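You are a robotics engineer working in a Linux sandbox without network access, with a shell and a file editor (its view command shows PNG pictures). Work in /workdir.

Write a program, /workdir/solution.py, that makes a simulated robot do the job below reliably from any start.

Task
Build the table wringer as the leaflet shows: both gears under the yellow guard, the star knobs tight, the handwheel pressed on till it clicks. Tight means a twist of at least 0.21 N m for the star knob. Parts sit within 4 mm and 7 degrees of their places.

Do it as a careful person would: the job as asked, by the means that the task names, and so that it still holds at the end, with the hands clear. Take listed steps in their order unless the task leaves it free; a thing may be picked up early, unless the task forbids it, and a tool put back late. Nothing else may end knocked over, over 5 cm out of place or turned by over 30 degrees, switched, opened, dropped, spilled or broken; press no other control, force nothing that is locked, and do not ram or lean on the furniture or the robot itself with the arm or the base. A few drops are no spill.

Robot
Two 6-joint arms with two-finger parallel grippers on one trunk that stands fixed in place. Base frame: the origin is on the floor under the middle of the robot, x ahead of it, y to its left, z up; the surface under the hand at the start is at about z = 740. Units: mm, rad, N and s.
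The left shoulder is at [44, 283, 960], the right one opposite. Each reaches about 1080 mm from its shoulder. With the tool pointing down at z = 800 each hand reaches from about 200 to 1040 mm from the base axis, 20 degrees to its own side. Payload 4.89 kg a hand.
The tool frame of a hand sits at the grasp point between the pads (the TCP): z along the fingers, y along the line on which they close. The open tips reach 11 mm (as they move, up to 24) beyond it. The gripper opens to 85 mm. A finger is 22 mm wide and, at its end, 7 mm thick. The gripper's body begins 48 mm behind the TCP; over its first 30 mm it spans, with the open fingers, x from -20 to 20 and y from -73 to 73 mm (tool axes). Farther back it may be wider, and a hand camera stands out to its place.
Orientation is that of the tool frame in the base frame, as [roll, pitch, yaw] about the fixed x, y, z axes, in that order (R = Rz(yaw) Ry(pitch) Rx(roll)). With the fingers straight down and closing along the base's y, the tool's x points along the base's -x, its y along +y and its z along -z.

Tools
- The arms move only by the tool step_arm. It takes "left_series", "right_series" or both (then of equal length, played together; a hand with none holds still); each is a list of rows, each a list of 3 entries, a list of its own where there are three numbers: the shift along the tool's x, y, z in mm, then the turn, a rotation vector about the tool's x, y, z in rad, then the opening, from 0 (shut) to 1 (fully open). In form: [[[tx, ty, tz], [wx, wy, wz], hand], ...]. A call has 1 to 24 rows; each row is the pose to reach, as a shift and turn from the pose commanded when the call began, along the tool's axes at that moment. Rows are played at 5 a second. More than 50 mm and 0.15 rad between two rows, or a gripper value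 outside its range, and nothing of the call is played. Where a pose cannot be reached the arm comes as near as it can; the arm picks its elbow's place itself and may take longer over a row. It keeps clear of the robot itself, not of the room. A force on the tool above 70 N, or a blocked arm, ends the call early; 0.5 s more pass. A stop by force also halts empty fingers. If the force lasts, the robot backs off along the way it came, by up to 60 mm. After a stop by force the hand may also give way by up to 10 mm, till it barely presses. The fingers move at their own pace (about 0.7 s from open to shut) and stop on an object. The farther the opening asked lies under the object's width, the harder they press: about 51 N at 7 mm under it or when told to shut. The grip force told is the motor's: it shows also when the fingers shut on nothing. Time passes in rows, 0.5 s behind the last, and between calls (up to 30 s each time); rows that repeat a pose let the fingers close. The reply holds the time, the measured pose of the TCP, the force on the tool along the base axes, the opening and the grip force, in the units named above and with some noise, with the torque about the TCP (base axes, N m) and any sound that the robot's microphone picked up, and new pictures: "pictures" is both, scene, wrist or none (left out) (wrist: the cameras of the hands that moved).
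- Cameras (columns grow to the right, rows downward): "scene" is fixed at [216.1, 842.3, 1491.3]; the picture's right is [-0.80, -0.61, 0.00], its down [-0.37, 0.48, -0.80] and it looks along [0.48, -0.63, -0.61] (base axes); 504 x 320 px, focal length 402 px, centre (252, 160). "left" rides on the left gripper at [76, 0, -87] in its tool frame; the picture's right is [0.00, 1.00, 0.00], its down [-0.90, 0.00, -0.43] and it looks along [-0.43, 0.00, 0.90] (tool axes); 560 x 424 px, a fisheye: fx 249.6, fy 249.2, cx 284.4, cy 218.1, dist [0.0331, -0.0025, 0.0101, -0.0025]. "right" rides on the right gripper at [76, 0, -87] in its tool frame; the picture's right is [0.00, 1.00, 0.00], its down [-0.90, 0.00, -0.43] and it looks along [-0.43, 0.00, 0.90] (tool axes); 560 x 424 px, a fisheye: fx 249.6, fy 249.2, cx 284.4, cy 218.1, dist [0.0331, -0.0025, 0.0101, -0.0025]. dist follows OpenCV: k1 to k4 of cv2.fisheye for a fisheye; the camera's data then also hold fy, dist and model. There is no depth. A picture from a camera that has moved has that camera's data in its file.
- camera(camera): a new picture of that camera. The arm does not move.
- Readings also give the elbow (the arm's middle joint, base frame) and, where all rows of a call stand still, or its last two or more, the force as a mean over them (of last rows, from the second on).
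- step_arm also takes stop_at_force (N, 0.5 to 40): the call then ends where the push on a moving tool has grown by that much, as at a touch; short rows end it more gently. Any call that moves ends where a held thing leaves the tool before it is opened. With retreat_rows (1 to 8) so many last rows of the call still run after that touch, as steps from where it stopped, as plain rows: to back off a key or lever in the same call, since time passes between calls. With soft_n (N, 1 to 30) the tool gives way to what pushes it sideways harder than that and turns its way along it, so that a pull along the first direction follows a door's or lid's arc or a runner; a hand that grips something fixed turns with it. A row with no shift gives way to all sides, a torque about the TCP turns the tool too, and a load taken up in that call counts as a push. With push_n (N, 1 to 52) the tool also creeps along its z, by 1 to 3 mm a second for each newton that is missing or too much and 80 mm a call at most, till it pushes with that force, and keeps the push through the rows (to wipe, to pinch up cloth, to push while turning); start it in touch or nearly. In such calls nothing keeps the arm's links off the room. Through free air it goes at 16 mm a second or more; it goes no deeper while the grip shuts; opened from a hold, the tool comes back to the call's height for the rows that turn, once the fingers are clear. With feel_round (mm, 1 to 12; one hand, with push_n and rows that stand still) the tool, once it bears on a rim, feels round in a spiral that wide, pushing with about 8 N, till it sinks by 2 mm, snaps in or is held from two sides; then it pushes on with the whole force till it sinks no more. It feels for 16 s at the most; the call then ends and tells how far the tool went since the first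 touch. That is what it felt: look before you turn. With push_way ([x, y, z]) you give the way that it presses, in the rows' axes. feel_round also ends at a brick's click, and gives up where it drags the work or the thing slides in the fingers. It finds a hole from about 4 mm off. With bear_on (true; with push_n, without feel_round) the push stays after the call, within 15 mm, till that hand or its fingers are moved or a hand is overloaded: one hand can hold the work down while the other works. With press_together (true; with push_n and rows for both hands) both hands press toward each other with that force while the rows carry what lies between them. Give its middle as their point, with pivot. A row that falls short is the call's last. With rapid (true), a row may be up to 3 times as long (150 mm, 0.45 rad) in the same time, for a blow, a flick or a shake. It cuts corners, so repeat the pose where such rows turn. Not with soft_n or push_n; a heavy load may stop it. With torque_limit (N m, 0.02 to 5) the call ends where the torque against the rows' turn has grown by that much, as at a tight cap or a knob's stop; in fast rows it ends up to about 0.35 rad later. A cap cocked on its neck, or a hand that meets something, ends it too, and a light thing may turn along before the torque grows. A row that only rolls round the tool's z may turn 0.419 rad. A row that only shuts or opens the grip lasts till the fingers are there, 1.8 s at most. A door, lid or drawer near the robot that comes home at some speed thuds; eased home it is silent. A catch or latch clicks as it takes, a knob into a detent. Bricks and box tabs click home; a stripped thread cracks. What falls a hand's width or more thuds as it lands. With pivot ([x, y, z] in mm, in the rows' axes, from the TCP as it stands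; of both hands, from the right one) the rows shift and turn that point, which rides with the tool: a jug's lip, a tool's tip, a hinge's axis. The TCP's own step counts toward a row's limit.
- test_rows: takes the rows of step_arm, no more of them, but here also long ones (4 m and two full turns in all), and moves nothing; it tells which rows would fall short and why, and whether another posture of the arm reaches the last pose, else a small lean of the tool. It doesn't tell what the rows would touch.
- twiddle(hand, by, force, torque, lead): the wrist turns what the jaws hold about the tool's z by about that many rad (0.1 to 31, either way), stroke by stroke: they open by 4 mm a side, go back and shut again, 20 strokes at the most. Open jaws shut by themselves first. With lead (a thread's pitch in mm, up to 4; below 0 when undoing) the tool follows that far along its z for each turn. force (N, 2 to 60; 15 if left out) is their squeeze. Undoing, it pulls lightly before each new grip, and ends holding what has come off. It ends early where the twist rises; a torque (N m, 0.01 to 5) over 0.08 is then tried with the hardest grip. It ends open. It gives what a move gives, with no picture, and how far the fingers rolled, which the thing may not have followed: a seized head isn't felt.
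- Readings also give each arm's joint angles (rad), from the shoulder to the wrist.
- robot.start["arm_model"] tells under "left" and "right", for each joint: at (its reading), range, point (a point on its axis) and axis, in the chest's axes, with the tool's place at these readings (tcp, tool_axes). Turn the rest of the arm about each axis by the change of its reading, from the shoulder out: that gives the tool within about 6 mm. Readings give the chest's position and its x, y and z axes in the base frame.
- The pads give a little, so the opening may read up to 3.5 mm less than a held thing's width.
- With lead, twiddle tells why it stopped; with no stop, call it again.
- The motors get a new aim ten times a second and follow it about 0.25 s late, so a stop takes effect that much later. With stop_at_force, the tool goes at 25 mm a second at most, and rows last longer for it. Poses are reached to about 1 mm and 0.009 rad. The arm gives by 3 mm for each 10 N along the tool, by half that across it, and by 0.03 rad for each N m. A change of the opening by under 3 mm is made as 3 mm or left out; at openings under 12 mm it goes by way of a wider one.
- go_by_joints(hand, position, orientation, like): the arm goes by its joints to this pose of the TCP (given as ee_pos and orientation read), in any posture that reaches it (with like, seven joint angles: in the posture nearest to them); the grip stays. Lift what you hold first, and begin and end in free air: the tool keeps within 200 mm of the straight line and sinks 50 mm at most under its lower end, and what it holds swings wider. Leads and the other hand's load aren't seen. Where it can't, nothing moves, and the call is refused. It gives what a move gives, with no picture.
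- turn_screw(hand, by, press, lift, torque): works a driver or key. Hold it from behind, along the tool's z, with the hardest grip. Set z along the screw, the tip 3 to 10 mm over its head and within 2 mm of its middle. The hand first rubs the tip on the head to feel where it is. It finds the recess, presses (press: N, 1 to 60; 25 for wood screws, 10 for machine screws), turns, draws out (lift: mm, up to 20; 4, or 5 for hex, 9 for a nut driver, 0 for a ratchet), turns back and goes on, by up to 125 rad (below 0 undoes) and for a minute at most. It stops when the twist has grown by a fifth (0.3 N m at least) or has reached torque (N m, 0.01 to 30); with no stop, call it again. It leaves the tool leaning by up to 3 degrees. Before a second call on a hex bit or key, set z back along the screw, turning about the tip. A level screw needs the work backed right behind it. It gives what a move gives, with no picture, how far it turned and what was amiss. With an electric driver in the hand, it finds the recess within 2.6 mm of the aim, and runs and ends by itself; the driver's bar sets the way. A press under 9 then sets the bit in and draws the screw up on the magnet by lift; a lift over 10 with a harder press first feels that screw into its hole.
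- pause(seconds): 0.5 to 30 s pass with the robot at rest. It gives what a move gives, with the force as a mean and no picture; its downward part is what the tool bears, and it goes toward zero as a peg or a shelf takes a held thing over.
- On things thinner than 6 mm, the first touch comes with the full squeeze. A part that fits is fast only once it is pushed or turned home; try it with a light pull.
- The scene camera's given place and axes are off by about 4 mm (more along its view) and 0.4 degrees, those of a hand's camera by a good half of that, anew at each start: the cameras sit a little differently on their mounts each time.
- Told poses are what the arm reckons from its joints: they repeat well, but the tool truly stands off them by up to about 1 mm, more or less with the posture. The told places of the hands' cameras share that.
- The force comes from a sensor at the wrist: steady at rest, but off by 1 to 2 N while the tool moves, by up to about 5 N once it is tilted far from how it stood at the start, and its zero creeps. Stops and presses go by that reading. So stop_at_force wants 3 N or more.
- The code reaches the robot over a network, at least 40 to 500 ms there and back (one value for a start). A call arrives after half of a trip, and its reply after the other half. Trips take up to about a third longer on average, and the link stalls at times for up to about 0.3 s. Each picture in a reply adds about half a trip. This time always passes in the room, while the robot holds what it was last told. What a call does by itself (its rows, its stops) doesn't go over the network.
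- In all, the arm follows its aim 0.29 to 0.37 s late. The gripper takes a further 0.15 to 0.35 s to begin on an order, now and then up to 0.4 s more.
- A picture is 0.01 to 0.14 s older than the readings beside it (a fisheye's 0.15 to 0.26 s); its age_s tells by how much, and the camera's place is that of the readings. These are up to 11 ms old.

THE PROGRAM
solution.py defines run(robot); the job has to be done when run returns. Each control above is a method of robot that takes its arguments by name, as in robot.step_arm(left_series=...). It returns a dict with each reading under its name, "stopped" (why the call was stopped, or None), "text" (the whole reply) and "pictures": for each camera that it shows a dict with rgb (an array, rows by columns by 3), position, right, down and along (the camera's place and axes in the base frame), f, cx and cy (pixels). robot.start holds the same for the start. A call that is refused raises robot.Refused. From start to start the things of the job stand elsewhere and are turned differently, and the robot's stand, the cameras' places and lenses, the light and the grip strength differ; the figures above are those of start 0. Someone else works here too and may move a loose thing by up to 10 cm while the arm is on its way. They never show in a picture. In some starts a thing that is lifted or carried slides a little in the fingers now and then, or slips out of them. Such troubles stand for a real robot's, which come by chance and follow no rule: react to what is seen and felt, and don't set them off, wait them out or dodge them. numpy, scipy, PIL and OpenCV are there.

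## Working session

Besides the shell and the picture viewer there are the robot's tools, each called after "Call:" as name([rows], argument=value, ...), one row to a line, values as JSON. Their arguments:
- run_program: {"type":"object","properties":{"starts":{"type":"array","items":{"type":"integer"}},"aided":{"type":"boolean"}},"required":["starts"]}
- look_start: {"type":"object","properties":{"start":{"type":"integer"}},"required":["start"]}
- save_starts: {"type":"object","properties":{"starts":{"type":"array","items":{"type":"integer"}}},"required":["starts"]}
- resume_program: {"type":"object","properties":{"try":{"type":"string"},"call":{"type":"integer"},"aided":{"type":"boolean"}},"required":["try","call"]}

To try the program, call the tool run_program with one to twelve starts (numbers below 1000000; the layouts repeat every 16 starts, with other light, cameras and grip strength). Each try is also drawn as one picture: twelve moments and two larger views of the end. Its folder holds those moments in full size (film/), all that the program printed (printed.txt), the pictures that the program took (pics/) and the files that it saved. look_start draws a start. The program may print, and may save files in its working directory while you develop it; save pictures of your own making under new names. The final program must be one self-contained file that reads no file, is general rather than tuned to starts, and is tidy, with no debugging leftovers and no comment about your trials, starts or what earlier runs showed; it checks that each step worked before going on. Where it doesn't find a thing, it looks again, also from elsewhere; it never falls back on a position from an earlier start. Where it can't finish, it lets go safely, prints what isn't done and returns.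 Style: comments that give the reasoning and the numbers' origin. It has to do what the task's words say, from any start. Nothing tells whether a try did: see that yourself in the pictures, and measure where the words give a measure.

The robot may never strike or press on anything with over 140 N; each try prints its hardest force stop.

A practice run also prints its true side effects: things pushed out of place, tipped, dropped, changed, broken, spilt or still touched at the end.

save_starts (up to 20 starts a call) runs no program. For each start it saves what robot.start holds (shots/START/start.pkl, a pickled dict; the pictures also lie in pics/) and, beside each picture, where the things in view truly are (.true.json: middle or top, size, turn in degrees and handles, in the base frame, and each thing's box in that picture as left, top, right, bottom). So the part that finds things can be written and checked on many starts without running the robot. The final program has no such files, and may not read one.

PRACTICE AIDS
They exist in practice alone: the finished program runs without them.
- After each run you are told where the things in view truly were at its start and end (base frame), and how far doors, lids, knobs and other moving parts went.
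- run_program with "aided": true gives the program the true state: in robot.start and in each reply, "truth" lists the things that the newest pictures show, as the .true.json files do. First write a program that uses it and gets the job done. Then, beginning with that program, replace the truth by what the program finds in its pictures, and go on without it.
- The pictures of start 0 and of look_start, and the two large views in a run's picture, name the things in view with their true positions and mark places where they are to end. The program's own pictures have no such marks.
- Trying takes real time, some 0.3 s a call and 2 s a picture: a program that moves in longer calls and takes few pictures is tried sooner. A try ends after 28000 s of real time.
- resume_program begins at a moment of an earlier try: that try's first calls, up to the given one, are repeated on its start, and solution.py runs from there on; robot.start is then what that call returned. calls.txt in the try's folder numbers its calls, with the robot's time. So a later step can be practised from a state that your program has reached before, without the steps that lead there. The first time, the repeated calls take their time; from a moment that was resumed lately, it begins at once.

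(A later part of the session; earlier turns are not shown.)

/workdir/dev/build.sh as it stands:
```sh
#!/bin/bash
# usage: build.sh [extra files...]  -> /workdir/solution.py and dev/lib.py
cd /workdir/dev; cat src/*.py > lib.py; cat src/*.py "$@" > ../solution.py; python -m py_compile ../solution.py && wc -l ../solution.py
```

```bash
cd /workdir/dev; sed -n 301,600p src/85_build.py
```

```text
            move = self.fetch(KNOB, seat @ KNOB.copies, 0, way)
            arm, knob = move.arm, move.part
            place = inv(self.frame.pose) @ move.goal
            self.enter(arm, shift(THREAD * Z) @ place, (step.rise - THREAD) * Z)
            arm.push(-Z, 6)  # so that the thread takes
            arm.load, knob.seat, knob.hints = None, place, []
        try:
            self.tighten(arm, knob.pose[:3, 3])
        finally:
            self.let_go(arm)
            self.place_frame(self.frame.pose)

    def tighten(self, arm, axis):
        """Screws a knob down by strokes round its stud; unlike the wrist's roll, they allow a leaning hand."""
        first = aim = arm.pose
        turned, running = 0.0, []

        def tool(angle):
            sunk = min(THREAD, turned * PITCH / (2 * np.pi))
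            return shift(-sunk * Z) @ about(axis, turn(-angle * Z)) @ first

        def torque():
            return arm.moment[2] + np.cross((arm.pose[:3, 3] - axis) / 1000, arm.force)[2]

        def stroke(opening, angles):
            """Gripping, the hand is held off its aim; so the rows count from that, unless it was stopped."""
            nonlocal aim
            arm.asked, poses = opening, [tool(angle) for angle in angles]
            aim = poses[-1] if arm.play(poses, origin=aim, rapid=True) else arm.pose

        def swing_back():
            angle = yaw_of(first @ inv(aim))
            stroke(KNOB_WIDTH + 10, np.linspace(angle, 0, 7))

        for _ in range(32):  # 18 strokes bring it down
            stroke(KNOB_WIDTH - 2, [*np.linspace(0, STROKE, 7), STROKE])  # so light a grip slips before harm is done
            turned += STROKE
            running.append(torque())
            swing_back()
            if running[-1] > np.median(running) + 0.13 or len(running) > 21:
                stroke(KNOB_WIDTH + 10, [0] * 3)
                zero = torque()
                stroke(0, [0])
                for angle in np.arange(1, 17) * 0.025:
                    stroke(0, [angle] * 3)
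                    if torque() - zero >= TWIST:
                        return
                swing_back()
        raise Trouble("the star knob does not get tight")

    # ---- the feed boards

    def pinch_for(self, arm, spots, seat, far):
        """For poses of a board, the best way for an arm to pinch it there and at its seat, and the cost."""
        def cost(pose, hold, height):
            tools = np.vstack([way_through(height * Z), way_through(20 * (arm.sense * pose[:3, 0] + Z))]) @ pose @ hold
            if effort(arm, tools) == np.inf:
                return np.inf
            return effort(arm, tools) + nearness(self.gaps(arm, arm.joints(tools), 0, self.loose(BOARD), alone=True))

        holds, prices = pinches(arm.sense, far)
        prices += [cost(seat, hold, (OVER_KNOBS if far else OVER_PINS) - LEG_TOP) for hold in holds]
        costs = np.array([[price + cost(spot, hold, 60) if price < np.inf else price
                           for hold, price in zip(holds, prices)] for spot in spots])
        return holds[costs.argmin(1)], costs.min(1)

    def lay_on_rest(self, seat, far):
        """Brings a board to the rollers' rest, now empty, where both hands get at its ends."""
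        rest = square(self.rest.pose)
        for board in self.loose(BOARD):  # an earlier try may have left one there
            x, y, z = carry(inv(rest), board.pose[:3, 3])
            if (abs(x) < 30 and abs(y) < 45 and abs(z - 13.5) < 3 and board.pose[2, 2] > 0.998
                    and all(self.pinch_for(arm, [square(board.pose)], seat, far)[1] < np.inf for arm in self.arms)):
                return board
        # A board lies firmly on two neighbouring ribs of each rail; these pairs are 32.5 mm apart.
        spots = np.array([rest @ shift(0, (a + b) / 2, 13.5) @ turn(np.arctan2(b - a, 138) * Z) @ shift(along * X)
                          for a, b in itertools.product((-32.5, 0, 32.5), repeat=2) for along in (-22, 0, 22)])
        prices = (norm(spots[:, :3, 3] - rest[:3, 3]) / 100
                  + sum(self.pinch_for(arm, spots, seat, far)[1] for arm in self.arms))
        move = self.fetch(BOARD, (spots[:, None] @ BOARD.copies).reshape(-1, 4, 4), np.repeat(prices, 2), UP)
        self.set_down(move.arm, move.goal)
        return move.part

    def fit_board(self, far):
        seat = square(self.frame.pose) @ shift(0, LEG_Y if far else -LEG_Y, LEG_TOP)
        if self.fell_into_place(BOARD, inv(self.frame.pose) @ seat @ BOARD.copies):
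            return
        board = self.lay_on_rest(seat, far)
        board.pose = square(board.pose)
        board.hints = [board.pose, seat]
        holds = [self.pinch_for(arm, [board.pose], seat, far)[0][0] for arm in self.arms]
        seat, height = inv(self.frame.pose) @ seat, OVER_KNOBS if far else OVER_PINS
        for arm, hold in sorted(zip(self.arms, holds), key=lambda pair: pair[0].pose[2, 3]):
            arm.asked = 0
            self.travel(arm, board.pose @ shift(arm.sense * 20, 0, 20) @ hold)
        board.pose, found = fit(board.shape, board.pose, [arm.look() for arm in self.arms],
                                [3, 3, 1, 0.002, 0.002, 0.03], (8, 6, 4, 3, 2, 1.5), self.besides(board))
        if found < LIKELY:
            raise Trouble("the feed board is not where it was put")
        pair = Pair(self, board, holds)
        try:
            pair.close()
            pair.carry(self.frame.pose @ seat @ shift(0, 2 if far else -2, 32), height)
            pair.thread(seat)
        except Trouble:
            pair.put_back(height)
            raise
        finally:
            pair.open()
        self.check_seat(board, seat, [arm.look() for arm in self.arms])
        for arm in self.arms:
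            self.park(arm)

    # ---- the handwheel

    def hang_wheel(self):
        """Slides the wheel onto its shaft; turned by 50 degrees or so, the hand clears the post."""
        out = self.frame.pose[:3, 0]
        if self.fell_into_place(WHEEL, WHEEL_SEATS):
            return
        move = self.fetch(WHEEL, self.frame.pose @ WHEEL_SEATS, 0, way_through(45 * out))
        place = inv(self.frame.pose) @ move.goal
        for arm in self.arms:
            arm.clicks = 0
        self.enter(move.arm, place, 28 * out, 17 * out, slack=4)
        self.let_go(move.arm)
        self.check_seat(move.part, place, [move.arm.look()])

    def touch(self, arm, point, end):
        """Brings an arm's shut fingertips, along the frame's x, against a point at one end of it."""
        out = end * self.frame.pose[:3, 0]
        tools = shift(12 * out) @ self.frame.pose @ poke(point, end)
        _, tool = self.access(arm, None, Grip(np.eye(4)), tools, 0, way_through(30 * out))
        if tool is None:
            raise Trouble("the hands cannot get at both ends of the frame")
        arm.asked = 0
        self.travel(arm, shift(30 * out) @ tool)
        arm.line(tool)
        if arm.line(shift(-18 * out) @ tool, 4, stop_at_force=5):
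            arm.line(shift(30 * out) @ tool)
            raise Trouble("the fingertips did not meet the wringer")

    def press_wheel(self):
        """One hand backs the frame, which would slide at about 40 N; the other presses on the hub."""
        out = self.frame.pose[:3, 0]
        backing, pressing = self.arms if out[1] < 0 else self.arms[::-1]
        if any(arm.clicks for arm in self.arms):
            return
        self.park(backing)
        self.touch(pressing, carry(WHEEL_SEAT, 6.7 * X), 1)
        try:
            self.touch(backing, (-157.5, 0, 32), -1)
            for force in (16, 23, 30, 37, 44, 51):
                pressing.push(-out, force)
                if pressing.clicks:
                    return
            raise Trouble("the handwheel does not click")
        finally:
            for arm, end in (pressing, 1), (backing, -1):
                arm.line(shift(40 * end * out) @ arm.pose)

    # ---- all of it

    def attempt(self, job):
        """Does one step.  After a mishap it frees the hands, looks over the table and tries again."""
        self.tried.clear()
        for number in range(6):
            try:
                if number:
                    self.free_hands()
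                    if self.area:
                        self.recheck()
                job()
                return True
            except (Trouble, self.robot.Refused) as trouble:
                print("Trouble:", trouble)
        return False

    def jobs(self):
        return ([("finding the parts", self.survey), ("placing the frame", self.bring_frame)]
                + [(step.kind.name, functools.partial(self.insert, step)) for step in STEPS]
                + [(step.kind.name, functools.partial(self.fit_knob, step)) for step in KNOB_STEPS]
                + [("far feed board", functools.partial(self.fit_board, True)),
                   ("near feed board", functools.partial(self.fit_board, False)),
                   ("handwheel", self.hang_wheel), ("pressing the handwheel on", self.press_wheel)])


class Pair:
    """Both hands, with a board between their shut fingertips."""

    def __init__(self, bench, board, holds):
        self.bench, self.arms, self.board = bench, bench.arms, board
        self.start, self.holds = board.pose, holds
        self.in_hands = [inv(hold) for hold in holds]
        self.holes = [arm.sense * LEG_X * X for arm in self.arms]

    def points(self):
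        """Where the board's two holes are, each by the reckoning of the arm next to it."""
        return np.array([carry(arm.pose @ in_hand, hole)
                         for arm, in_hand, hole in zip(self.arms, self.in_hands, self.holes)])

    def pressing(self):
        left, right = self.points()
        return norm(right - left) > 2 * LEG_X - 10 and all(
            arm.sense * arm.force @ unit(right - left) > 3 for arm in self.arms)

    def press(self, ways):
        self.bench.both(ways, 0, press_together=True, push_n=18)

    def close(self):
        self.bench.both([between(arm.pose, self.start @ shift(arm.sense * 6 * X) @ hold, count=3)
                         for arm, hold in zip(self.arms, self.holds)], 0)
        for _ in range(2):  # a call closes the hands by some 7 mm each
            self.press([[arm.pose] * 2 for arm in self.arms])
        if not self.pressing():
            raise Trouble("the hands did not meet the feed board")
        excess = norm(np.subtract(*self.points())) - 2 * LEG_X  # of the fingertips' model over the truth
        self.in_hands = [in_hand @ shift(-arm.sense * excess / 2 * X) for arm, in_hand in zip(self.arms, self.in_hands)]

    def move(self, targets, step=12.0):
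        """Takes the two holes to two points, with the hands moving as one body."""
        now = self.points()
        start = shift(now.mean(0))
        end = shift(targets.mean(0)) @ turn(np.cross(unit(now[1] - now[0]), unit(targets[1] - targets[0])))
        count = len(between(start, end, step, 0.04))
        way = np.array([start @ untwist(twist(inv(start) @ end) * share)  # eased, or one hand runs ahead
                        for share in np.sin(np.arange(1, count + 1) / count * np.pi / 2) ** 2])
        self.press([np.vstack([way, [end]]) @ inv(start) @ arm.pose for arm in self.arms])
        self.board.pose = self.arms[0].pose @ self.in_hands[0]
        if not self.pressing():
            raise Trouble("the feed board fell from between the hands")

    def carry(self, goal, height):
        """Up to a height over the table, across, and down to a pose."""
        targets = carry(goal, np.array(self.holes))
        for points in self.points(), targets:
            self.move(np.c_[points[:, :2], [TABLE + height] * 2])
            self.sight()
        self.move(targets)

    def sight(self):
        """Measures, for each hand, how the board lies before it; gives the pictures."""
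        views, others = [arm.look() for arm in self.arms], self.bench.besides(self.board)
        for i, (arm, view) in enumerate(zip(self.arms, views)):
            guess = arm.pose @ self.in_hands[i]
            pose, found = fit(self.board.shape, guess, [view], [1.5, 1.5, 1.5, 0.05, 0.02, 0.02],
                              (6, 4, 3, 2, 1.5), others, axes=guess @ shift(arm.sense * 90, 0, 4))
            if found >= PRESENT:
                self.in_hands[i], self.board.pose = inv(arm.pose) @ pose, pose
        return views

    def thread(self, seat):
        """Lowers the board over the pins of its two legs."""
        for nudge in (0, 0), (0, 1.5), (0, -1.5), (1.5, 0), (-1.5, 0):
            pins = []
            for view, hole in zip(self.sight(), self.holes):
                self.bench.sight_frame([view])
                pins.append(carry(self.bench.frame.pose @ seat, hole + [*nudge, 0]))
            pins = np.array(pins)
            self.move(pins + 16 * Z)
            self.move(pins + 14 * Z)  # the pins stand 11 mm high
            before = [arm.force[2] for arm in self.arms]
            self.move(pins + 7 * Z, 3)
            if all(arm.force[2] - zero < 4 for arm, zero in zip(self.arms, before)):
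                self.move(pins - Z, 3)
                return
            self.move(pins + 32 * Z)
        raise Trouble("the feed board does not go over its pins")

    def put_back(self, height):
        if self.pressing():
            self.carry(self.start, height)
        self.board.pose = self.start

    def open(self):
        left, right = self.points()
        self.bench.both([between(arm.pose, shift(18 * (arm.sense * unit(right - left) + Z)) @ arm.pose, count=3)
                         for arm in self.arms], 0)


def run(robot):
    builder = Builder(robot)
    jobs = builder.jobs()
    while jobs and builder.attempt(jobs[0][1]):
        print("Done:", jobs.pop(0)[0])
    builder.attempt(builder.free_hands)
    if jobs:
        print("Not done:", ", ".join(name for name, _ in jobs))
```

```bash
cd /workdir/dev; cat dbg.py x1.py x2.py; cat sm.sh sd.sh; cat ed.py; cat vw.py ex.py
```

```text
# ======================= development hooks (not part of the final program)
import pickle,sys,time,traceback
NAMES={'black pressure block':BLACK,'drip pan':PAN,'star knob':KNOB,'red spring':SPRING,'yellow gear guard':GUARD,'blue roller':BLUE,'bronze bearing block':BRONZE,'top bar':BAR,'feed board':BOARD,'cream roller':CREAM,'wringer frame':FRAME}
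KINDS={k.name:k for k in list(NAMES.values())+[WHEEL]}
np.set_printoptions(precision=2,suppress=True,linewidth=200)
def from_truth(t):
    k=NAMES[t['name']]; yaw=t['yaw']*DEG-(np.pi/2 if 'roller' in t['name'] else 0)
    P=on_table(*t['centre'][:2],yaw,k.rest); return Part(k,P@shift(-k.shape.middle*[1,1,0]))
def six(T): s=twist(T); return np.r_[s[:3],s[3:]/DEG].round(1).tolist()
ROOM=[]; TR=[None]
def log(*a):
    if TR[0] is None: TR[0]=open('trace.txt','w')
    print(*a,file=TR[0],flush=True)
class Logged:
    def __init__(s,r): s.r=r; s.start=r.start; s.n=0; s.t=0; s.Refused=r.Refused; s.truth=r.start.get('truth')
    def __getattr__(s,k):
        f=getattr(s.r,k)
        def g(**a):
            s.n+=1; o=f(**a); s.t=o.get('t',s.t); s.truth=o.get('truth',s.truth)
            if k=='camera': return o
            sides=[x for x in('left','right') if x+'_series' in a or a.get('hand')==x]
            opt=' '.join(f'{x[0]}{len(v)}' if 'series' in x else f'{x}={v}' for x,v in a.items() if x!='push_way')
            fr=sys._getframe(1); names=[]
            while fr and len(names)<2:
                if fr.f_code.co_name not in('play_together','play','line','both','press','w'): names.append(fr.f_code.co_name)
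                fr=fr.f_back
            extra={x:v for x,v in o.items() if not x.startswith(('left_','right_','left joint','right joint','chest','pictures','truth','text','stopped','taken')) and x!='t'}
            log(f"  {s.n} t={s.t} {'<'.join(names)} {opt} "+' '.join(f"p={o[x+'_ee_pos']} f={o[x+'_contact_force']} o={o[x+'_opening']} g={o[x+'_gripper_force']}"+(f" m={o[x+'_moment']}" if 'tighten' in names else '') for x in sides)+(f" STOP={str(o.get('stopped'))[:150]}" if o.get('stopped') else '')+(f' EXTRA={extra}' if extra else ''))
            return o
        return g
VIEWLOG=[]
_look=Arm.look
def look(arm):
    v=_look(arm); v.call=arm.robot.n
    VIEWLOG.append(dict(call=v.call,truth=arm.robot.truth,side=arm.side,tool=v.tool,opening=v.opening,mount=arm.mount,load=arm.load.kind.name if arm.load else None,in_hand=arm.in_hand,things=[(t.kind.name,t.pose) for t in ROOM[0].things if isinstance(t,Part)] if ROOM else []))
    pickle.dump(VIEWLOG,open('views.pkl','wb')); return v
Arm.look=look
_fit=fit
def fit(shape,pose,views,*a,**k):
    P,f=_fit(shape,pose,views,*a,**k); who=sys._getframe(1).f_code.co_name
    if who not in('<genexpr>','<listcomp>','best_fit','free_fit','sits') and ROOM:
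        log(f" FIT {who} {[x.name for x in KINDS.values() if x.shape is shape][0]} {[v.call for v in views]} {f:.2f} d={six(inv(pose)@P)}")
    return P,f
def wrap(cls,name,after):
    f=getattr(cls,name)
    def w(s,*a,**k):
        r=f(s,*a,**k); after(s,r,*a); return r
    setattr(cls,name,w)
def _move(s,m,*a):
    with np.errstate(all='ignore'): T=m.goal@inv(m.part.pose@turn(m.grip.skew*Z))@m.part.pose@m.tool; log(f" MOVE {m.part.kind.name} {m.arm.side} cost {m.cost:.1f} from {six(m.part.pose)} to {six(m.goal)} leans {np.degrees(np.arccos(-(m.part.pose@m.tool)[2,2])):.0f} {np.degrees(np.arccos(-T[2,2])):.0f} skew {m.grip.skew/DEG:.0f}")
_take=Hands.take
def take(s,m): _move(s,m); return _take(s,m)
Hands.take=take
wrap(Bench,'find',lambda s,r,k,v:log(f' FOUND {k.name} {six(r)} views {len(v)}'))
wrap(Builder,'station',lambda s,r,*a:log(f' STATION {six(s.frame.pose)} -> {six(r[0])} clear {[p.kind.name for p in r[1]]}'))
wrap(Builder,'slide_in',lambda s,r,arm,place,*a:log(f' SLIDE {arm.load.kind.name} {r} {six(inv(s.frame.pose@place)@arm.load.pose)}'))
def _seat(s,r,part,*a):
    for t in s.robot.truth or []:
        if NAMES.get(t['name'],WHEEL if t['name']=='red handwheel' else None) is part.kind and norm(t['centre']-part.middle)<60: log(f" TRUTH {t['name']} {carry(inv(s.frame.pose),np.array(t['centre']))-carry(part.seat,part.shape.middle)} tilt {t['tilt']}")
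wrap(Builder,'check_seat',_seat)
def truth_of(s,part):
    T=[t for t in s.robot.truth or [] if NAMES.get(t['name'],WHEEL if t['name']=='red handwheel' else None) is part.kind]
    return T
def _sought(s,r,part,*a):
    m=carry(r,part.shape.middle); T=sorted(truth_of(s,part),key=lambda t:norm(t['centre']-m))[:1]
    log(f" SOUGHT {part.kind.name} mid {m.round(1)} up {r[2,:3].round(2)} tilt {np.degrees(np.arccos(np.clip(r[2,2],-1,1))):.0f} | "+' '.join(f"err {(m-t['centre']).round(1)} tilt {t['tilt']}" for t in T))
wrap(Bench,'seek',_sought)
_ff=free_fit
def free_fit(kind,g,v,k):
    t0=time.process_time(); r=_ff(kind,g,v,k); log(f" FREEFIT {kind.name} {len(g)} guesses {[x.call for x in v]} {r[1]:.2f} at {carry(r[0],kind.shape.middle).round()} up {r[0][2,:3].round(2)} {time.process_time()-t0:.0f}s"); return r
wrap(Builder,'sits',lambda s,r,p,v:log(f' SITS {p.kind.name} {r}'))
_sl=Bench.sight_load
def sight_load(s,arm,v):
    P=arm.load.pose; _sl(s,arm,v); d=six(inv(P)@arm.load.pose)
    if max(map(abs,d))>2.5: log(' LOAD moved',d)
Bench.sight_load=sight_load
class _P(pickle.Pickler):
    def persistent_id(s,o):
        if isinstance(o,type) and globals().get(o.__name__) is o: return 'c'+o.__name__
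        if isinstance(o,Kind): return 'k'+o.name
        if isinstance(o,Logged): return 'robot'
        for k in KINDS.values():
            if o is k.shape: return 's'+k.name
def checkpoint(room):
    room.tried.clear()
    with open(f'state{room.robot.n}.pkl','wb') as f: _P(f).dump(room)
def restore(robot,run,n):
    robot=Logged(robot); robot.n=n
    class U(pickle.Unpickler):
        def persistent_load(s,i): return robot if i=='robot' else globals()[i[1:]] if i[0]=='c' else KINDS[i[1:]] if i[0]=='k' else KINDS[i[1:]].shape
    room=U(open(f'/workdir/runs/{run}/state{n}.pkl','rb')).load(); ROOM.append(room); room.tried=collections.Counter()
    for t in room.things:
        if isinstance(t,Part) and not hasattr(t,'hints'): t.hints=[]; t.colours=(t.kind.colour,*t.kind.mark[1:])
    return room
_init=Trouble.__init__
def _tinit(s,*a): _init(s,*a); log('TROUBLE',*a)
Trouble.__init__=_tinit
RESUME=None; LAST=99
def run(robot):
    if RESUME: b=restore(robot,*RESUME)
    else: b=Builder(Logged(robot)); b.done=0; ROOM.append(b)
    jobs=b.jobs(); t0=time.process_time()
    while b.done<min(LAST,len(jobs)):
        log('JOB',b.done,jobs[b.done][0],'call',b.robot.n,'t',b.robot.t,'cpu',round(time.process_time()-t0)); checkpoint(b)
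        if not b.attempt(jobs[b.done][1]): print('Not done:',jobs[b.done][0],'call',b.robot.n); break
        b.done+=1
    b.attempt(b.free_hands); print('jobs done',b.done,'of',len(jobs))
RESUME=('028_start2',410)

# drop test: drop parts, seek them, and stand them up again
def run(robot):
    b=Builder(Logged(robot)); b.done=0; ROOM.append(b); b.attempt(b.survey)
    rng=np.random.default_rng(int(abs(b.frame.pose[1,3])*100))
    order=[b.loose(k)[i] for k,i in PLAN]
    for part in order:
        kind=part.kind; log('JOB',0,kind.name,'call',b.robot.n,'t',b.robot.t); checkpoint(b)
        def drop():
            goals=np.array([on_table(rng.uniform(720,930),np.clip(part.pose[1,3]*rng.uniform(0,1)+rng.normal()*40,-450,450),rng.uniform(0,6.3),rng.uniform(*HIGH)) for _ in range(12)])
            m=b.choose([part],goals,0,UP,fitting=False)
            if not m: log('no move'); return
            b.take(m); b.travel(m.arm,m.goal@inv(m.arm.in_hand))
            a=m.arm; log(' DROP at',part.middle.round()); a.load=None; w=a.asked; a.grip(a.opening+6); a.grip(w); a.load=part
        def recover():
            if kind.stands:
                spots,pr=b.free_spots(part,kind.stands[0])
            else:
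                spots,pr=np.array([b.rest.pose@shift(0,y,25.5)@c for y in(-32,32) for c in kind.copies]),0
            keep=b.loose; b.loose=lambda k=None:[part] if k is kind else keep(k)
            try: m=b.fetch(kind,spots,pr,UP)
            finally: del b.loose
            b.set_down(m.arm,m.goal); m.arm.look()
            for t in sorted(truth_of(b,part),key=lambda t:norm(t['centre']-part.middle))[:1]: log(' RESULT',kind.name,(part.middle-t['centre']).round(1),'tilt',t['tilt'])
        try: drop()
        except Trouble: pass
        for n in range(3):
            try: b.free_hands(); b.recheck(); recover(); break
            except Trouble: pass
        else:
            log(' RESULT',kind.name,'FAILED'); b.free_hands(); part.hints=[]; part.seat=inv(b.frame.pose)@part.pose
    b.free_hands()
HIGH=(70,210)
PLAN=[(BRONZE,0),(BLACK,0),(SPRING,0),(KNOB,0),(GUARD,0),(BRONZE,1),(BLACK,1),(SPRING,1),(KNOB,1)]
#!/bin/bash
# short summary of runs: sm.sh 030
for r in /workdir/runs/$1*; do echo == $(basename $r); python - $r <<'PY'
import sys,re
out=[];last=0
for l in open(sys.argv[1]+'/trace.txt'):
    m=re.match(r'  (\d+) t=',l)
    if m: last=int(m[1])
    if l.startswith('JOB'): m=re.match(r'JOB (\d+) (.*) call (\d+) t (\S+)',l); out.append(f'\n J{m[1]} {m[2][:6]} c{m[3]}' if out and out[-1].startswith(' !') else f' J{m[1]} {m[2][:6]} c{m[3]}')
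    elif l.startswith('TROUBLE'): out.append(f' !{last} '+l[8:70].strip())
    elif l.startswith(' TRUTH'):
        v=[float(x) for x in re.search(r'\[(.*)\]',l)[1].split()]; t=int(l.split()[-1])
        d=sum(x*x for x in v)**.5
        if d>2.8 or 4<t<85: out.append(f' <{l[7:].strip()}>')
    elif l.startswith(' SLIDE') and 'False' in l: out.append(' (noslide)')
print(''.join(out))
PY
done
#!/bin/bash
for r in /workdir/runs/$1*; do echo == $(basename $r); grep -E "^JOB|DROP|FREEFIT|SOUGHT|RESULT|TROUBLE|MOVE|LOAD|no move" $r/trace.txt | sed -E 's/ MOVE .* (left|right) cost (\S+) from .* to \[([^,]*), ([^,]*), ([^,]*),.*leans (.*) skew.*/  mv \1 \2 ->\3,\4,\5 \6/; s/(FREEFIT|SOUGHT) [a-z ]*( [0-9]| mid)/\1\2/; s/  +/ /g' | cut -c1-150; done
def sub(p,a,b):
    p='/workdir/dev/'+p; s=open(p).read(); assert s.count(a)>=1,(p,a); open(p,'w').write(s.replace(a,b))
def cut(p,a,b,new):
    p='/workdir/dev/'+p; s=open(p).read(); i=s.index(a); j=s.index(b,i); open(p,'w').write(s[:i]+new+s[j:])
BASE,SHAPES,HAND,VIEW,ARM,PARTS,SEARCH,ROOM,BENCH,HANDS,BUILD=['src/'+n+'.py' for n in '10_base 20_shapes 30_hand 40_view 50_arm 60_parts 65_search 70_room 75_bench 80_handling 85_build'.split()]
# offline access to logged views of a run:  V=views('012_start13'); draw(V[i],[(shape,pose)])
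import sys,pickle,glob,json; sys.path.insert(0,'/workdir')
from solution import *
from PIL import Image
class FakeArm: pass
def views(run):
    L=pickle.load(open(f'/workdir/runs/{run}/views.pkl','rb'))
    fs=[f for f in sorted(glob.glob(f'/workdir/runs/{run}/pics/*.png'),key=lambda f:int(f.split('/')[-1].split('_')[0])) if 'scene' not in f][-len(L):]
    out=[]
    for l,f in zip(L,fs):
        j=json.load(open(f[:-3]+'json')); j['rgb']=np.array(Image.open(f).convert('RGB'))
        a=FakeArm(); a.pose=l['tool']; a.opening=l['opening']; a.mount=l['mount']; a.side=l['side']
        v=View(j,a); v.log=l; v.call=l['call']; v.file=f; out.append(v)
    return out
def draw(v,items=(),z=2,rot=True,g=.8):
    a=cv2.resize((255*(v.rgb/255.)**g).astype(np.uint8),None,fx=z,fy=z,interpolation=cv2.INTER_CUBIC)
    for sh,P in items:
        s=sh.outline(carry(inv(P),v.eye)); px=(v.pixels(carry(P,sh.points[s]))+.5)*z-.5
        for p in px.round().astype(int):
            if 0<=p[0]<a.shape[1] and 0<=p[1]<a.shape[0]: a[p[1],p[0]]=(255,0,255)
    return a[::-1,::-1] if rot else a
def grid(ims,n):
    h=max(i.shape[0] for i in ims); w=max(i.shape[1] for i in ims)
    W=np.zeros((h*((len(ims)+n-1)//n),w*n,3),np.uint8)
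    for k,i in enumerate(ims): W[h*(k//n):h*(k//n)+i.shape[0],w*(k%n):w*(k%n)+i.shape[1]]=i if i.ndim==3 else i[...,None]
    return W
def save(a,n='a'): Image.fromarray(np.ascontiguousarray(a)).save(f'/workdir/view/{n}.png')
if __name__=='__main__':
    V=views(sys.argv[1]); cs=[int(c) for c in sys.argv[2].split(',')] if len(sys.argv)>2 else [v.call for v in V]
    print([v.call for v in V]); z=float(sys.argv[3]) if len(sys.argv)>3 else 1
    ims=[]
    for v in V:
        if v.call in cs:
            a=draw(v,[(KINDS[n].shape,P) for n,P in v.log['things']] if len(sys.argv)>4 else [],z).copy(); cv2.putText(a,str(v.call),(5,20),0,.7,(255,255,0),2); ims.append(a)
    save(grid(ims,int(3.4/z)))
# helpers to look into the mock's last checkpoint of a layout
import mock,sys,os,glob
from mock import *
import re
def load(n,job=-1):
    mock.START=n; path=f'/tmp/m{n}/state%s.pkl'%re.findall(r'JOB .* call (\d+)',open(f'/tmp/m{n}/trace.txt').read())[job]
    os.makedirs('/tmp/m',exist_ok=True); os.chdir('/tmp/m'); S.ROOM.clear()
    robot=Logged(Mock(n))
    class U(pickle.Unpickler):
        def persistent_load(s,i): return robot if i=='robot' else getattr(S,i[1:]) if i[0]=='c' else KINDS[i[1:]] if i[0]=='k' else KINDS[i[1:]].shape
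    b=U(open(path,'rb')).load(); S.ROOM.append(b); return b
def nm(t): return getattr(getattr(t,'kind',None),'name','stand')
def why(b,arm,tools,opening,ignore=(),loaded=False):
    J=arm.joints(np.reshape(tools,(-1,4,4)))
    if np.isnan(J).any(): return 'unreachable'
    B=arm.balls(J,opening,loaded); H=hand_balls(round(opening)); out=[]
    for t in b.things+['table']:
        if t in ignore or t is arm.load: continue
        g=(B[...,2]-B[...,3]-TABLE+2) if t=='table' else t.gaps(B); g=g+3*(B[...,3]<6.5); i=np.unravel_index(g.argmin(),g.shape)
        out.append((float(round(g.min(),1)),t if t=='table' else nm(t),H[i[1]].round().tolist() if i[1]<len(H) else f'link{i[1]-len(H)}'))
    return sorted(out)[:2],'elbow %.2f'%J[:,2].min()
def plot(b,extra=()):
    im=np.full((700,1300,3),255,np.uint8); px=lambda p:np.c_[650-p[:,1],1200-p[:,0]].round().astype(np.int32)
    for t in sorted(b.things,key=lambda t:t.middle[2]):
        for p in t.shape.solids: cv2.polylines(im,[cv2.convexHull(px(carry(t.pose,p.corners)))],True,(0,0,0),1)
        cv2.putText(im,nm(t)[:6],tuple(px(t.middle[None])[0].tolist()),0,.4,(255,0,0))
    for x in range(600,1200,100): cv2.putText(im,str(x),(0,1200-x),0,.4,(0,0,255))
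    for y in range(-600,601,100): cv2.putText(im,str(y),(650-y,695),0,.4,(0,0,255))
    return im
def real(run,call):
    n=int(run.split('start')[1])%16; mock.START=n; os.makedirs('/tmp/m',exist_ok=True); os.chdir('/tmp/m'); S.ROOM.clear()
    return restore(Mock(n),run,call)
```

```bash
cd /workdir/dev; ./build.sh dbg.py
```

```text
2302 ../solution.py
```

Call:
run_program(starts=[49,53,56,34], aided=true)

```text
start 49: the program ran to its end; ended at 1207 s after 511 calls; force stops 0; side effects: none; picture: runs/032_start49/film.png
truly, at the start (base frame, mm): wringer frame middle [947.0, 87.0, 827.0], turned -84.0 degrees; drip pan middle [911.0, 349.0, 748.0], turned -2.0 degrees; bronze bearing block middle [858.0, 614.0, 750.0], turned 127.0 degrees; black pressure block middle [738.0, -425.0, 754.0], turned -90.0 degrees; red spring middle [884.0, 274.0, 750.0], turned 158.0 degrees; bronze bearing block middle [682.0, 223.0, 750.0], turned -94.0 degrees; black pressure block middle [870.0, -148.0, 754.0], turned -165.0 degrees; red spring middle [801.0, 285.0, 750.0], turned -180.0 degrees; cream roller middle [796.0, 14.0, 766.0], turned 5.0 degrees; blue roller middle [731.0, 23.0, 766.0], turned 5.0 degrees; feed board middle [1024.0, -293.0, 756.0], turned -35.0 degrees; feed board middle [972.0, -367.0, 756.0], turned -35.0 degrees; yellow gear guard middle [782.0, 209.0, 784.0], turned 115.0 degrees; top bar middle [956.0, 475.0, 746.0], turned 6.0 degrees; star knob middle [737.0, 307.0, 749.0], turned 77.0 degrees; star knob middle [778.0, 480.0, 749.0], turned -175.0 degrees
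truly, at the end (base frame, mm): wringer frame middle [910.0, 90.0, 827.0], turned -84.0 degrees; drip pan middle [911.0, 75.0, 762.0], turned 96.0 degrees; black pressure block middle [898.0, 189.0, 863.0], turned -84.0 degrees; red spring middle [922.0, -39.0, 878.0], turned -178.0 degrees; black pressure block middle [923.0, -39.0, 863.0], turned 96.0 degrees; red spring middle [897.0, 189.0, 878.0], turned -174.0 degrees; cream roller middle [911.0, 73.0, 804.0], turned 6.0 degrees; blue roller middle [911.0, 87.0, 840.0], turned 6.0 degrees; feed board middle [848.0, 68.0, 818.0], turned 96.0 degrees; feed board middle [974.0, 82.0, 818.0], turned 96.0 degrees; yellow gear guard middle [896.0, 214.0, 822.0], turned -84.0 degrees; top bar middle [911.0, 75.0, 896.0], turned -84.0 degrees; star knob middle [920.0, 191.0, 911.0], turned 91.0 degrees; star knob middle [903.0, -42.0, 911.0], turned -146.0 degrees; red handwheel middle [928.0, -85.0, 804.0], turned 6.0 degrees
jobs done 19 of 19

start 53: the program ran to its end; ended at 1014 s after 447 calls; force stops 0; side effects: none; picture: runs/032_start53/film.png
truly, at the start (base frame, mm): wringer frame middle [989.0, -66.0, 827.0], turned -99.0 degrees; drip pan middle [969.0, 232.0, 748.0], turned 18.0 degrees; bronze bearing block middle [850.0, -30.0, 750.0], turned 38.0 degrees; black pressure block middle [846.0, -152.0, 754.0], turned 94.0 degrees; red spring middle [862.0, 120.0, 750.0], turned -12.0 degrees; bronze bearing block middle [725.0, 402.0, 750.0], turned 169.0 degrees; black pressure block middle [733.0, -419.0, 754.0], turned 34.0 degrees; red spring middle [957.0, 124.0, 750.0], turned -35.0 degrees; cream roller middle [765.0, -4.0, 766.0], turned -11.0 degrees; blue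 roller middle [704.0, 21.0, 766.0], turned -11.0 degrees; feed board middle [957.0, -347.0, 756.0], turned -9.0 degrees; feed board middle [943.0, -436.0, 756.0], turned -9.0 degrees; yellow gear guard middle [804.0, 453.0, 784.0], turned 109.0 degrees; top bar middle [915.0, 360.0, 746.0], turned -4.0 degrees; star knob middle [693.0, 214.0, 749.0], turned 23.0 degrees; star knob middle [668.0, 408.0, 749.0], turned -34.0 degrees
truly, at the end (base frame, mm): wringer frame middle [901.0, 114.0, 827.0], turned -92.0 degrees; drip pan middle [901.0, 98.0, 762.0], turned 88.0 degrees; bronze bearing block middle [904.0, 214.0, 786.0], turned 89.0 degrees; black pressure block middle [904.0, 214.0, 863.0], turned 88.0 degrees; red spring middle [1032.0, 270.0, 749.0], turned 75.0 degrees; bronze bearing block middle [896.0, -17.0, 786.0], turned 88.0 degrees; black pressure block middle [896.0, -16.0, 864.0], turned 88.0 degrees; red spring middle [902.0, 214.0, 878.0], turned 72.0 degrees; cream roller middle [900.0, 97.0, 804.0], turned -2.0 degrees; blue roller middle [901.0, 109.0, 840.0], turned -2.0 degrees; feed board middle [957.0, -347.0, 756.0], turned -9.0 degrees; feed board middle [943.0, -436.0, 756.0], turned -9.0 degrees; yellow gear guard middle [799.0, 450.0, 784.0], turned 104.0 degrees; top bar middle [796.0, -154.0, 746.0], turned 0.0 degrees; star knob middle [693.0, 214.0, 749.0], turned 23.0 degrees; star knob middle [668.0, 408.0, 749.0], turned -34.0 degrees
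Trouble: the fingers missed the black block
Trouble: the spring does not go in
Trouble: no grip brings a spring to its place
Trouble: no grip brings a spring to its place
Trouble: no grip brings a spring to its place
Trouble: no grip brings a spring to its place
Trouble: no grip brings a spring to its place
Not done: spring call 446
jobs done 10 of 19

start 56: the program ran to its end; ended at 579 s after 210 calls; force stops 0; side effects: none; picture: runs/032_start56/film.png
truly, at the start (base frame, mm): wringer frame middle [960.0, -125.0, 827.0], turned -85.0 degrees; drip pan middle [968.0, 266.0, 748.0], turned 7.0 degrees; bronze bearing block middle [747.0, 459.0, 750.0], turned -167.0 degrees; black pressure block middle [743.0, -379.0, 754.0], turned 82.0 degrees; red spring middle [887.0, 485.0, 750.0], turned 50.0 degrees; bronze bearing block middle [806.0, 223.0, 750.0], turned 28.0 degrees; black pressure block middle [771.0, -551.0, 754.0], turned 99.0 degrees; red spring middle [707.0, 192.0, 750.0], turned 12.0 degrees; cream roller middle [787.0, 4.0, 766.0], turned 2.0 degrees; blue roller middle [722.0, 15.0, 766.0], turned 2.0 degrees; feed board middle [911.0, -351.0, 756.0], turned 3.0 degrees; feed board middle [916.0, -441.0, 756.0], turned 3.0 degrees; yellow gear guard middle [811.0, 286.0, 784.0], turned -106.0 degrees; top bar middle [894.0, 372.0, 746.0], turned -3.0 degrees; star knob middle [882.0, 180.0, 749.0], turned -120.0 degrees; star knob middle [698.0, 284.0, 749.0], turned 59.0 degrees
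truly, at the end (base frame, mm): wringer frame middle [906.0, 42.0, 827.0], turned -87.0 degrees; drip pan middle [968.0, 266.0, 748.0], turned 7.0 degrees; bronze bearing block middle [717.0, 489.0, 751.0], turned 46.0 degrees; black pressure block middle [743.0, -379.0, 754.0], turned 82.0 degrees; red spring middle [887.0, 485.0, 750.0], turned 50.0 degrees; bronze bearing block middle [901.0, 142.0, 786.0], turned -88.0 degrees; black pressure block middle [771.0, -551.0, 754.0], turned 99.0 degrees; red spring middle [707.0, 192.0, 750.0], turned 12.0 degrees; cream roller middle [787.0, 4.0, 766.0], turned 2.0 degrees; blue roller middle [722.0, 15.0, 766.0], turned 2.0 degrees; feed board middle [911.0, -351.0, 756.0], turned 3.0 degrees; feed board middle [916.0, -441.0, 756.0], turned 3.0 degrees; yellow gear guard middle [811.0, 286.0, 784.0], turned -106.0 degrees; top bar middle [894.0, 372.0, 746.0], turned -3.0 degrees; star knob middle [707.0, 358.0, 749.0], turned -120.0 degrees; star knob middle [698.0, 284.0, 749.0], turned 59.0 degrees
Trouble: the fingers missed the bronze block
Trouble: the fingers missed the bronze block
Trouble: no grip brings a bronze block to its place
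Trouble: no grip brings a bronze block to its place
Trouble: no grip brings a bronze block to its place
Trouble: no grip brings a bronze block to its place
Trouble: no grip brings a bronze block to its place
Not done: bronze block call 209
jobs done 3 of 19

start 34: the program ran to its end; ended at 1383 s after 562 calls; force stops 0; side effects: none; picture: runs/032_start34/film.png
truly, at the start (base frame, mm): wringer frame middle [860.0, -75.0, 827.0], turned 85.0 degrees; drip pan middle [969.0, 273.0, 748.0], turned 159.0 degrees; bronze bearing block middle [775.0, 238.0, 750.0], turned 34.0 degrees; black pressure block middle [810.0, -477.0, 754.0], turned -162.0 degrees; red spring middle [648.0, 188.0, 750.0], turned -172.0 degrees; bronze bearing block middle [1042.0, 161.0, 750.0], turned -121.0 degrees; black pressure block middle [749.0, -344.0, 754.0], turned -146.0 degrees; red spring middle [725.0, 234.0, 750.0], turned -38.0 degrees; cream roller middle [717.0, -6.0, 766.0], turned 5.0 degrees; blue roller middle [652.0, 1.0, 766.0], turned 5.0 degrees; feed board middle [896.0, -314.0, 756.0], turned -3.0 degrees; feed board middle [892.0, -404.0, 756.0], turned -3.0 degrees; yellow gear guard middle [712.0, 309.0, 784.0], turned 24.0 degrees; top bar middle [935.0, 474.0, 746.0], turned 0.0 degrees; star knob middle [800.0, 310.0, 749.0], turned 77.0 degrees; star knob middle [655.0, 384.0, 749.0], turned -43.0 degrees
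truly, at the end (base frame, mm): wringer frame middle [838.0, 37.0, 827.0], turned 88.0 degrees; drip pan middle [838.0, 52.0, 762.0], turned -92.0 degrees; bronze bearing block middle [842.0, 166.0, 786.0], turned 88.0 degrees; black pressure block middle [842.0, 166.0, 863.0], turned -92.0 degrees; black pressure block middle [834.0, -64.0, 863.0], turned -92.0 degrees; red spring middle [833.0, -63.0, 878.0], turned -77.0 degrees; cream roller middle [839.0, 53.0, 804.0], turned -2.0 degrees; blue roller middle [837.0, 40.0, 840.0], turned -2.0 degrees; feed board middle [776.0, 55.0, 818.0], turned 88.0 degrees; feed board middle [901.0, 49.0, 818.0], turned 88.0 degrees; yellow gear guard middle [833.0, -89.0, 822.0], turned 87.0 degrees; top bar middle [838.0, 51.0, 896.0], turned -92.0 degrees; star knob middle [864.0, 166.0, 911.0], turned 98.0 degrees; star knob middle [813.0, -62.0, 911.0], turned -48.0 degrees; red handwheel middle [845.0, 213.0, 804.0], turned -2.0 degrees; wheel stand middle [682.0, -217.0, 752.0], turned -94.0 degrees
Trouble: the fingers missed the bronze block
Trouble: the spring slipped out of the hand
jobs done 19 of 19
```

```bash
cd /workdir/dev; ./sm.sh 032; grep -E "^JOB|FREEFIT|SOUGHT|TROUBLE|MOVE|LOAD|SITS|STATION" ../runs/032_start56/trace.txt | cut -c1-220
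```

```text
== 032_start34
 J0 findin c0 J1 placin c45 J2 bronze c57 J3 bronze c72 !79 the fingers missed the bronze block
 J4 drip p c122 J5 cream  c143 J6 blue r c158 J7 black  c174 J8 black  c189 J9 spring c204 !212 the spring slipped out of the hand
 J10 spring c247 J11 guard c277 J12 top ba c293 J13 star k c310 J14 star k c373 J15 far fe c442 J16 near f c487 J17 handwh c531 J18 pressi c546
== 032_start49
 J0 findin c0 J1 placin c42 J2 bronze c78 J3 bronze c93 J4 drip p c107 J5 cream  c125 (noslide) J6 blue r c154 J7 black  c168 J8 black  c186 J9 spring c202 (noslide) J10 spring c227 J11 guard c241 J12 top ba c255 J13 star k c270 J14 star k c333 J15 far fe c405 J16 near f c444 J17 handwh c482 J18 pressi c496
== 032_start53
 J0 findin c0 J1 placin c41 J2 bronze c127 J3 bronze c144 J4 drip p c158 J5 cream  c176 J6 blue r c198 J7 black  c213 J8 black  c228 !236 the fingers missed the black block <black pressure block [1.65 0.34 1.68] tilt 5> J9 spring c324 J10 spring c339 (noslide) (noslide) (noslide) !373 the spring does not go in !406 no grip brings a spring to its place !415 no grip brings a spring to its place !425 no grip brings a spring to its place !435 no grip brings a spring to its place !445 no grip brings a spring to its place
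== 032_start56
 J0 findin c0 J1 placin c42 J2 bronze c66 !74 the fingers missed the bronze block
 J3 bronze c107 !127 the fingers missed the bronze block !168 no grip brings a bronze block to its place !178 no grip brings a bronze block to its place !188 no grip brings a bronze block to its place !198 no grip brings a bronze block to its place !208 no grip brings a bronze block to its place
JOB 0 finding the parts call 0 t 0 cpu 0
JOB 1 placing the frame call 42 t 100.5 cpu 24
 STATION [961.1, -139.7, 740.0, -0.0, 0.0, -85.2] -> [910.0, 25.0, 740.0, 0.0, 0.0, -85.2] clear ['star knob']
 MOVE star knob left cost 1.4 from [880.0, 180.0, 740.0, -0.0, 0.0, -0.0] to [706.1, 357.3, 740.0, 0.0, 0.0, -0.0] leans 20 20 skew 0
JOB 2 bronze block call 66 t 167.0 cpu 34
 MOVE bronze block left cost 4.1 from [747.0, 459.7, 740.0, 0.0, 0.0, 13.5] to [900.4, 142.5, 842.1, -0.0, 0.0, -86.8] leans 10 10 skew 0
TROUBLE the fingers missed the bronze block
 FREEFIT bronze block 48 guesses [87, 89, 91] 0.71 at [828. 505. 742.] up [-0.05  0.04 -1.  ] 2s
 SOUGHT bronze block mid [827.9 505.1 741.6] up [-0.05  0.04 -1.  ] tilt 176 | err [-0.1  0.1 -8.4] tilt 0
 MOVE bronze block left cost 4.8 from [806.6, 224.0, 740.0, -0.0, -0.0, 30.9] to [901.5, 143.9, 842.1, -0.0, 0.0, -87.1] leans 10 10 skew 0
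 SITS bronze block True
JOB 3 bronze block call 107 t 256.9 cpu 43
 MOVE bronze block left cost 8.5 from [827.6, 504.6, 751.6, -32.5, 174.6, 4.3] to [706.1, 477.3, 752.0, 35.2, -84.9, 35.2] leans 33 60 skew 0
 LOAD moved [1.3, -0.0, 3.7, 0.2, 29.7, 0.0]
 MOVE bronze block left cost 5.7 from [706.2, 477.1, 752.0, 35.2, -84.9, 35.2] to [706.1, 477.3, 740.0, 0.0, -0.0, 75.0] leans 50 40 skew 0
TROUBLE the fingers missed the bronze block
 FREEFIT bronze block 49 guesses [140, 142, 144] 0.55 at [713. 484. 756.] up [-0.84 -0.04  0.54] 2s
 FREEFIT bronze block 96 guesses [147, 149] 0.35 at [1107. -226.  756.] up [-0.08  0.   -1.  ] 3s
 FREEFIT bronze block 96 guesses [169] 0.59 at [1132. -214.  804.] up [-0.99  0.03 -0.15] 1s
 SOUGHT bronze block mid [1132.1 -214.2  804.2] up [-0.99  0.03 -0.15] tilt 99 | err [ 231.1 -356.2   18.2] tilt 0
TROUBLE no grip brings a bronze block to its place
TROUBLE no grip brings a bronze block to its place
TROUBLE no grip brings a bronze block to its place
TROUBLE no grip brings a bronze block to its place
TROUBLE no grip brings a bronze block to its place
```

```bash
cd /workdir/dev; grep -E "^JOB|FREEFIT|SOUGHT|TROUBLE|MOVE|LOAD|SITS|STATION|SLIDE" ../runs/032_start53/trace.txt | cut -c1-220
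```

```text
JOB 0 finding the parts call 0 t 0 cpu 0
JOB 1 placing the frame call 41 t 89.3 cpu 22
 STATION [986.1, -81.8, 740.0, 0.0, 0.0, -99.4] -> [900.0, 100.0, 740.0, 0.0, 0.0, -90.0] clear ['spring', 'spring', 'bronze block', 'black block', 'drip pan']
 MOVE drip pan left cost 3.3 from [968.1, 230.7, 740.0, -0.0, 0.0, 17.8] to [735.0, 266.2, 740.0, 0.0, -0.0, -60.0] leans 20 20 skew 0
 MOVE black block right cost 0.2 from [846.5, -150.9, 740.0, 0.0, -0.0, 93.7] to [825.0, -183.8, 740.0, -0.0, -0.0, 30.0] leans 10 10 skew 0
 MOVE bronze block left cost 1.9 from [849.9, -29.9, 740.0, -0.0, -0.0, 37.7] to [675.0, -183.8, 740.0, -0.0, -0.0, 60.0] leans 20 20 skew 0
 MOVE spring left cost 1.5 from [861.8, 119.7, 740.0, 0.0, 0.0, -1.4] to [1035.0, 266.2, 740.0, -0.0, 0.0, 15.0] leans 30 30 skew 0
 MOVE spring left cost 1.5 from [956.7, 122.8, 740.0, 0.0, -0.0, 29.3] to [945.0, 446.2, 740.0, 0.0, 0.0, 105.0] leans 20 20 skew 0
 LOAD moved [-2.2, 8.2, 6.8, 27.6, 7.4, -0.0]
JOB 2 bronze block call 127 t 258.3 cpu 43
 MOVE bronze block left cost 4.0 from [675.3, -183.2, 740.0, -0.0, -0.0, 60.0] to [903.4, 213.6, 796.6, 0.0, -0.1, 87.9] leans 50 50 skew 0
 SLIDE bronze block True [0.1, -0.0, -1.7, 0.0, 0.1, -0.3]
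 SITS bronze block True
JOB 3 bronze block call 144 t 296.9 cpu 44
 MOVE bronze block left cost 4.1 from [725.3, 401.5, 740.0, -0.0, -0.0, -11.2] to [895.2, -16.1, 841.4, 0.1, 0.1, -92.0] leans 20 20 skew 0
 SLIDE bronze block True [0.4, 0.5, -1.8, 0.2, -0.1, 0.1]
 SITS bronze block True
JOB 4 drip pan call 158 t 323.5 cpu 46
 MOVE drip pan left cost 2.2 from [735.6, 265.8, 740.0, 0.0, -0.0, -60.0] to [900.4, 98.7, 754.0, -0.0, 0.0, 88.0] leans 20 20 skew 0
 SLIDE drip pan True [-0.6, 0.3, -0.8, 0.0, 0.0, 0.2]
 SITS drip pan True
JOB 5 cream roller call 176 t 359.5 cpu 49
 MOVE cream roller left cost 0.2 from [765.0, -1.7, 765.5, 0.0, 0.0, -100.7] to [900.5, 98.1, 805.1, 17.4, -18.0, -90.8] leans 8 15 skew 0
 SLIDE cream roller True [1.7, -0.3, -1.0, 3.7, -4.6, 0.1]
 SITS cream roller True
JOB 6 blue roller call 198 t 416.3 cpu 50
 MOVE blue roller left cost 0.2 from [702.2, 9.9, 765.5, 0.0, 0.0, -100.7] to [900.6, 98.7, 841.0, 11.6, -12.0, -91.6] leans 0 15 skew 0
 SLIDE blue roller True [1.6, 0.3, -0.6, 1.3, -0.4, 0.0]
 SITS blue roller True
JOB 7 black block call 213 t 442.2 cpu 51
 MOVE black block left cost 1.3 from [824.7, -183.8, 740.0, -0.0, -0.0, 30.0] to [904.7, 213.3, 854.0, -0.0, 0.0, 87.8] leans 20 20 skew 0
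 SLIDE black block True [-0.6, 0.7, -4.4, -0.1, -0.0, 0.4]
 SITS black block True
JOB 8 black block call 228 t 470.9 cpu 53
 MOVE black block right cost 1.6 from [733.2, -418.1, 740.0, 0.0, -0.0, 33.7] to [895.5, -16.5, 853.8, 0.0, 0.0, -91.9] leans 20 20 skew 0
TROUBLE the fingers missed the black block
 FREEFIT spring 25 guesses [249, 251, 254] 0.86 at [960. 455. 748.] up [-0.01  0.01  1.  ] 1s
 SOUGHT spring mid [960.5 455.  748.1] up [-0.01  0.01  1.  ] tilt 0 | err [ 0.5 -1.  -1.9] tilt 0
 FREEFIT black block 192 guesses [256, 258, 262] 0.21 at [592. 352. 758.] up [-0. -1. -0.] 6s
 FREEFIT black block 192 guesses [264, 266, 269] 0.24 at [ 611. -135.  851.] up [-0.59  0.02 -0.81] 6s
 FREEFIT black block 97 guesses [272, 274, 278] 0.30 at [ 716. -483.  761.] up [-0.77 -0.14 -0.63] 3s
 FREEFIT black block 192 guesses [298, 301, 304] 0.27 at [ 607. -122.  786.] up [-0.99 -0.04 -0.12] 7s
 FREEFIT black block 96 guesses [306, 308, 310] 0.74 at [ 723. -510.  754.] up [-0. -0.  1.] 3s
 SOUGHT black block mid [ 723.1 -510.2  754.2] up [-0. -0.  1.] tilt 0 | err [1.1 0.8 0.2] tilt 0
 MOVE black block right cost 1.2 from [723.1, -510.2, 740.0, -0.0, 0.0, 29.1] to [895.6, -17.5, 853.8, 0.0, -0.0, 87.9] leans 20 20 skew 0
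 SLIDE black block True [0.7, -1.2, -0.8, -0.1, 0.1, 0.2]
 SITS black block True
JOB 9 spring call 324 t 690.9 cpu 98
 MOVE spring left cost 2.0 from [960.5, 455.1, 738.3, 0.4, 0.2, -24.1] to [904.1, 214.5, 869.0, -0.0, 0.0, 12.9] leans 10 10 skew 0
 LOAD moved [2.6, -0.7, 0.8, -2.0, -7.3, -0.0]
 SLIDE spring True [1.0, -0.5, -0.6, -0.3, -0.2, -0.1]
 SITS spring True
JOB 10 spring call 339 t 720.3 cpu 100
 MOVE spring left cost 2.4 from [1036.4, 263.9, 740.0, 0.0, -0.0, 15.2] to [895.2, -16.6, 869.1, 0.0, 0.0, 27.9] leans 20 20 skew 0
 LOAD moved [-8.8, 5.1, 7.2, 15.2, 26.3, -0.0]
 SLIDE spring False [-6.3, 2.7, 55.0, -1.6, -2.1, 1.7]
 LOAD moved [6.0, -3.5, 7.1, -14.4, -24.9, -0.0]
 SLIDE spring False [2.5, 6.1, 54.4, -2.4, -1.9, 8.8]
 SLIDE spring False [-0.2, 2.4, 54.7, -0.8, -1.3, 1.8]
TROUBLE the spring does not go in
 FREEFIT spring 25 guesses [391, 393] 0.69 at [1031.  270.  749.] up [-1.  0. -0.] 1s
 SOUGHT spring mid [1031.1  269.8  748.5] up [-1.  0. -0.] tilt 90 | err [-0.9 -0.2 -0.5] tilt 90
 MOVE top bar left cost 2.4 from [915.3, 359.0, 740.0, -0.0, -0.0, 176.1] to [795.0, -153.8, 740.0, -0.0, 0.0, -180.0] leans 20 20 skew 0
TROUBLE no grip brings a spring to its place
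TROUBLE no grip brings a spring to its place
TROUBLE no grip brings a spring to its place
TROUBLE no grip brings a spring to its place
TROUBLE no grip brings a spring to its place
```

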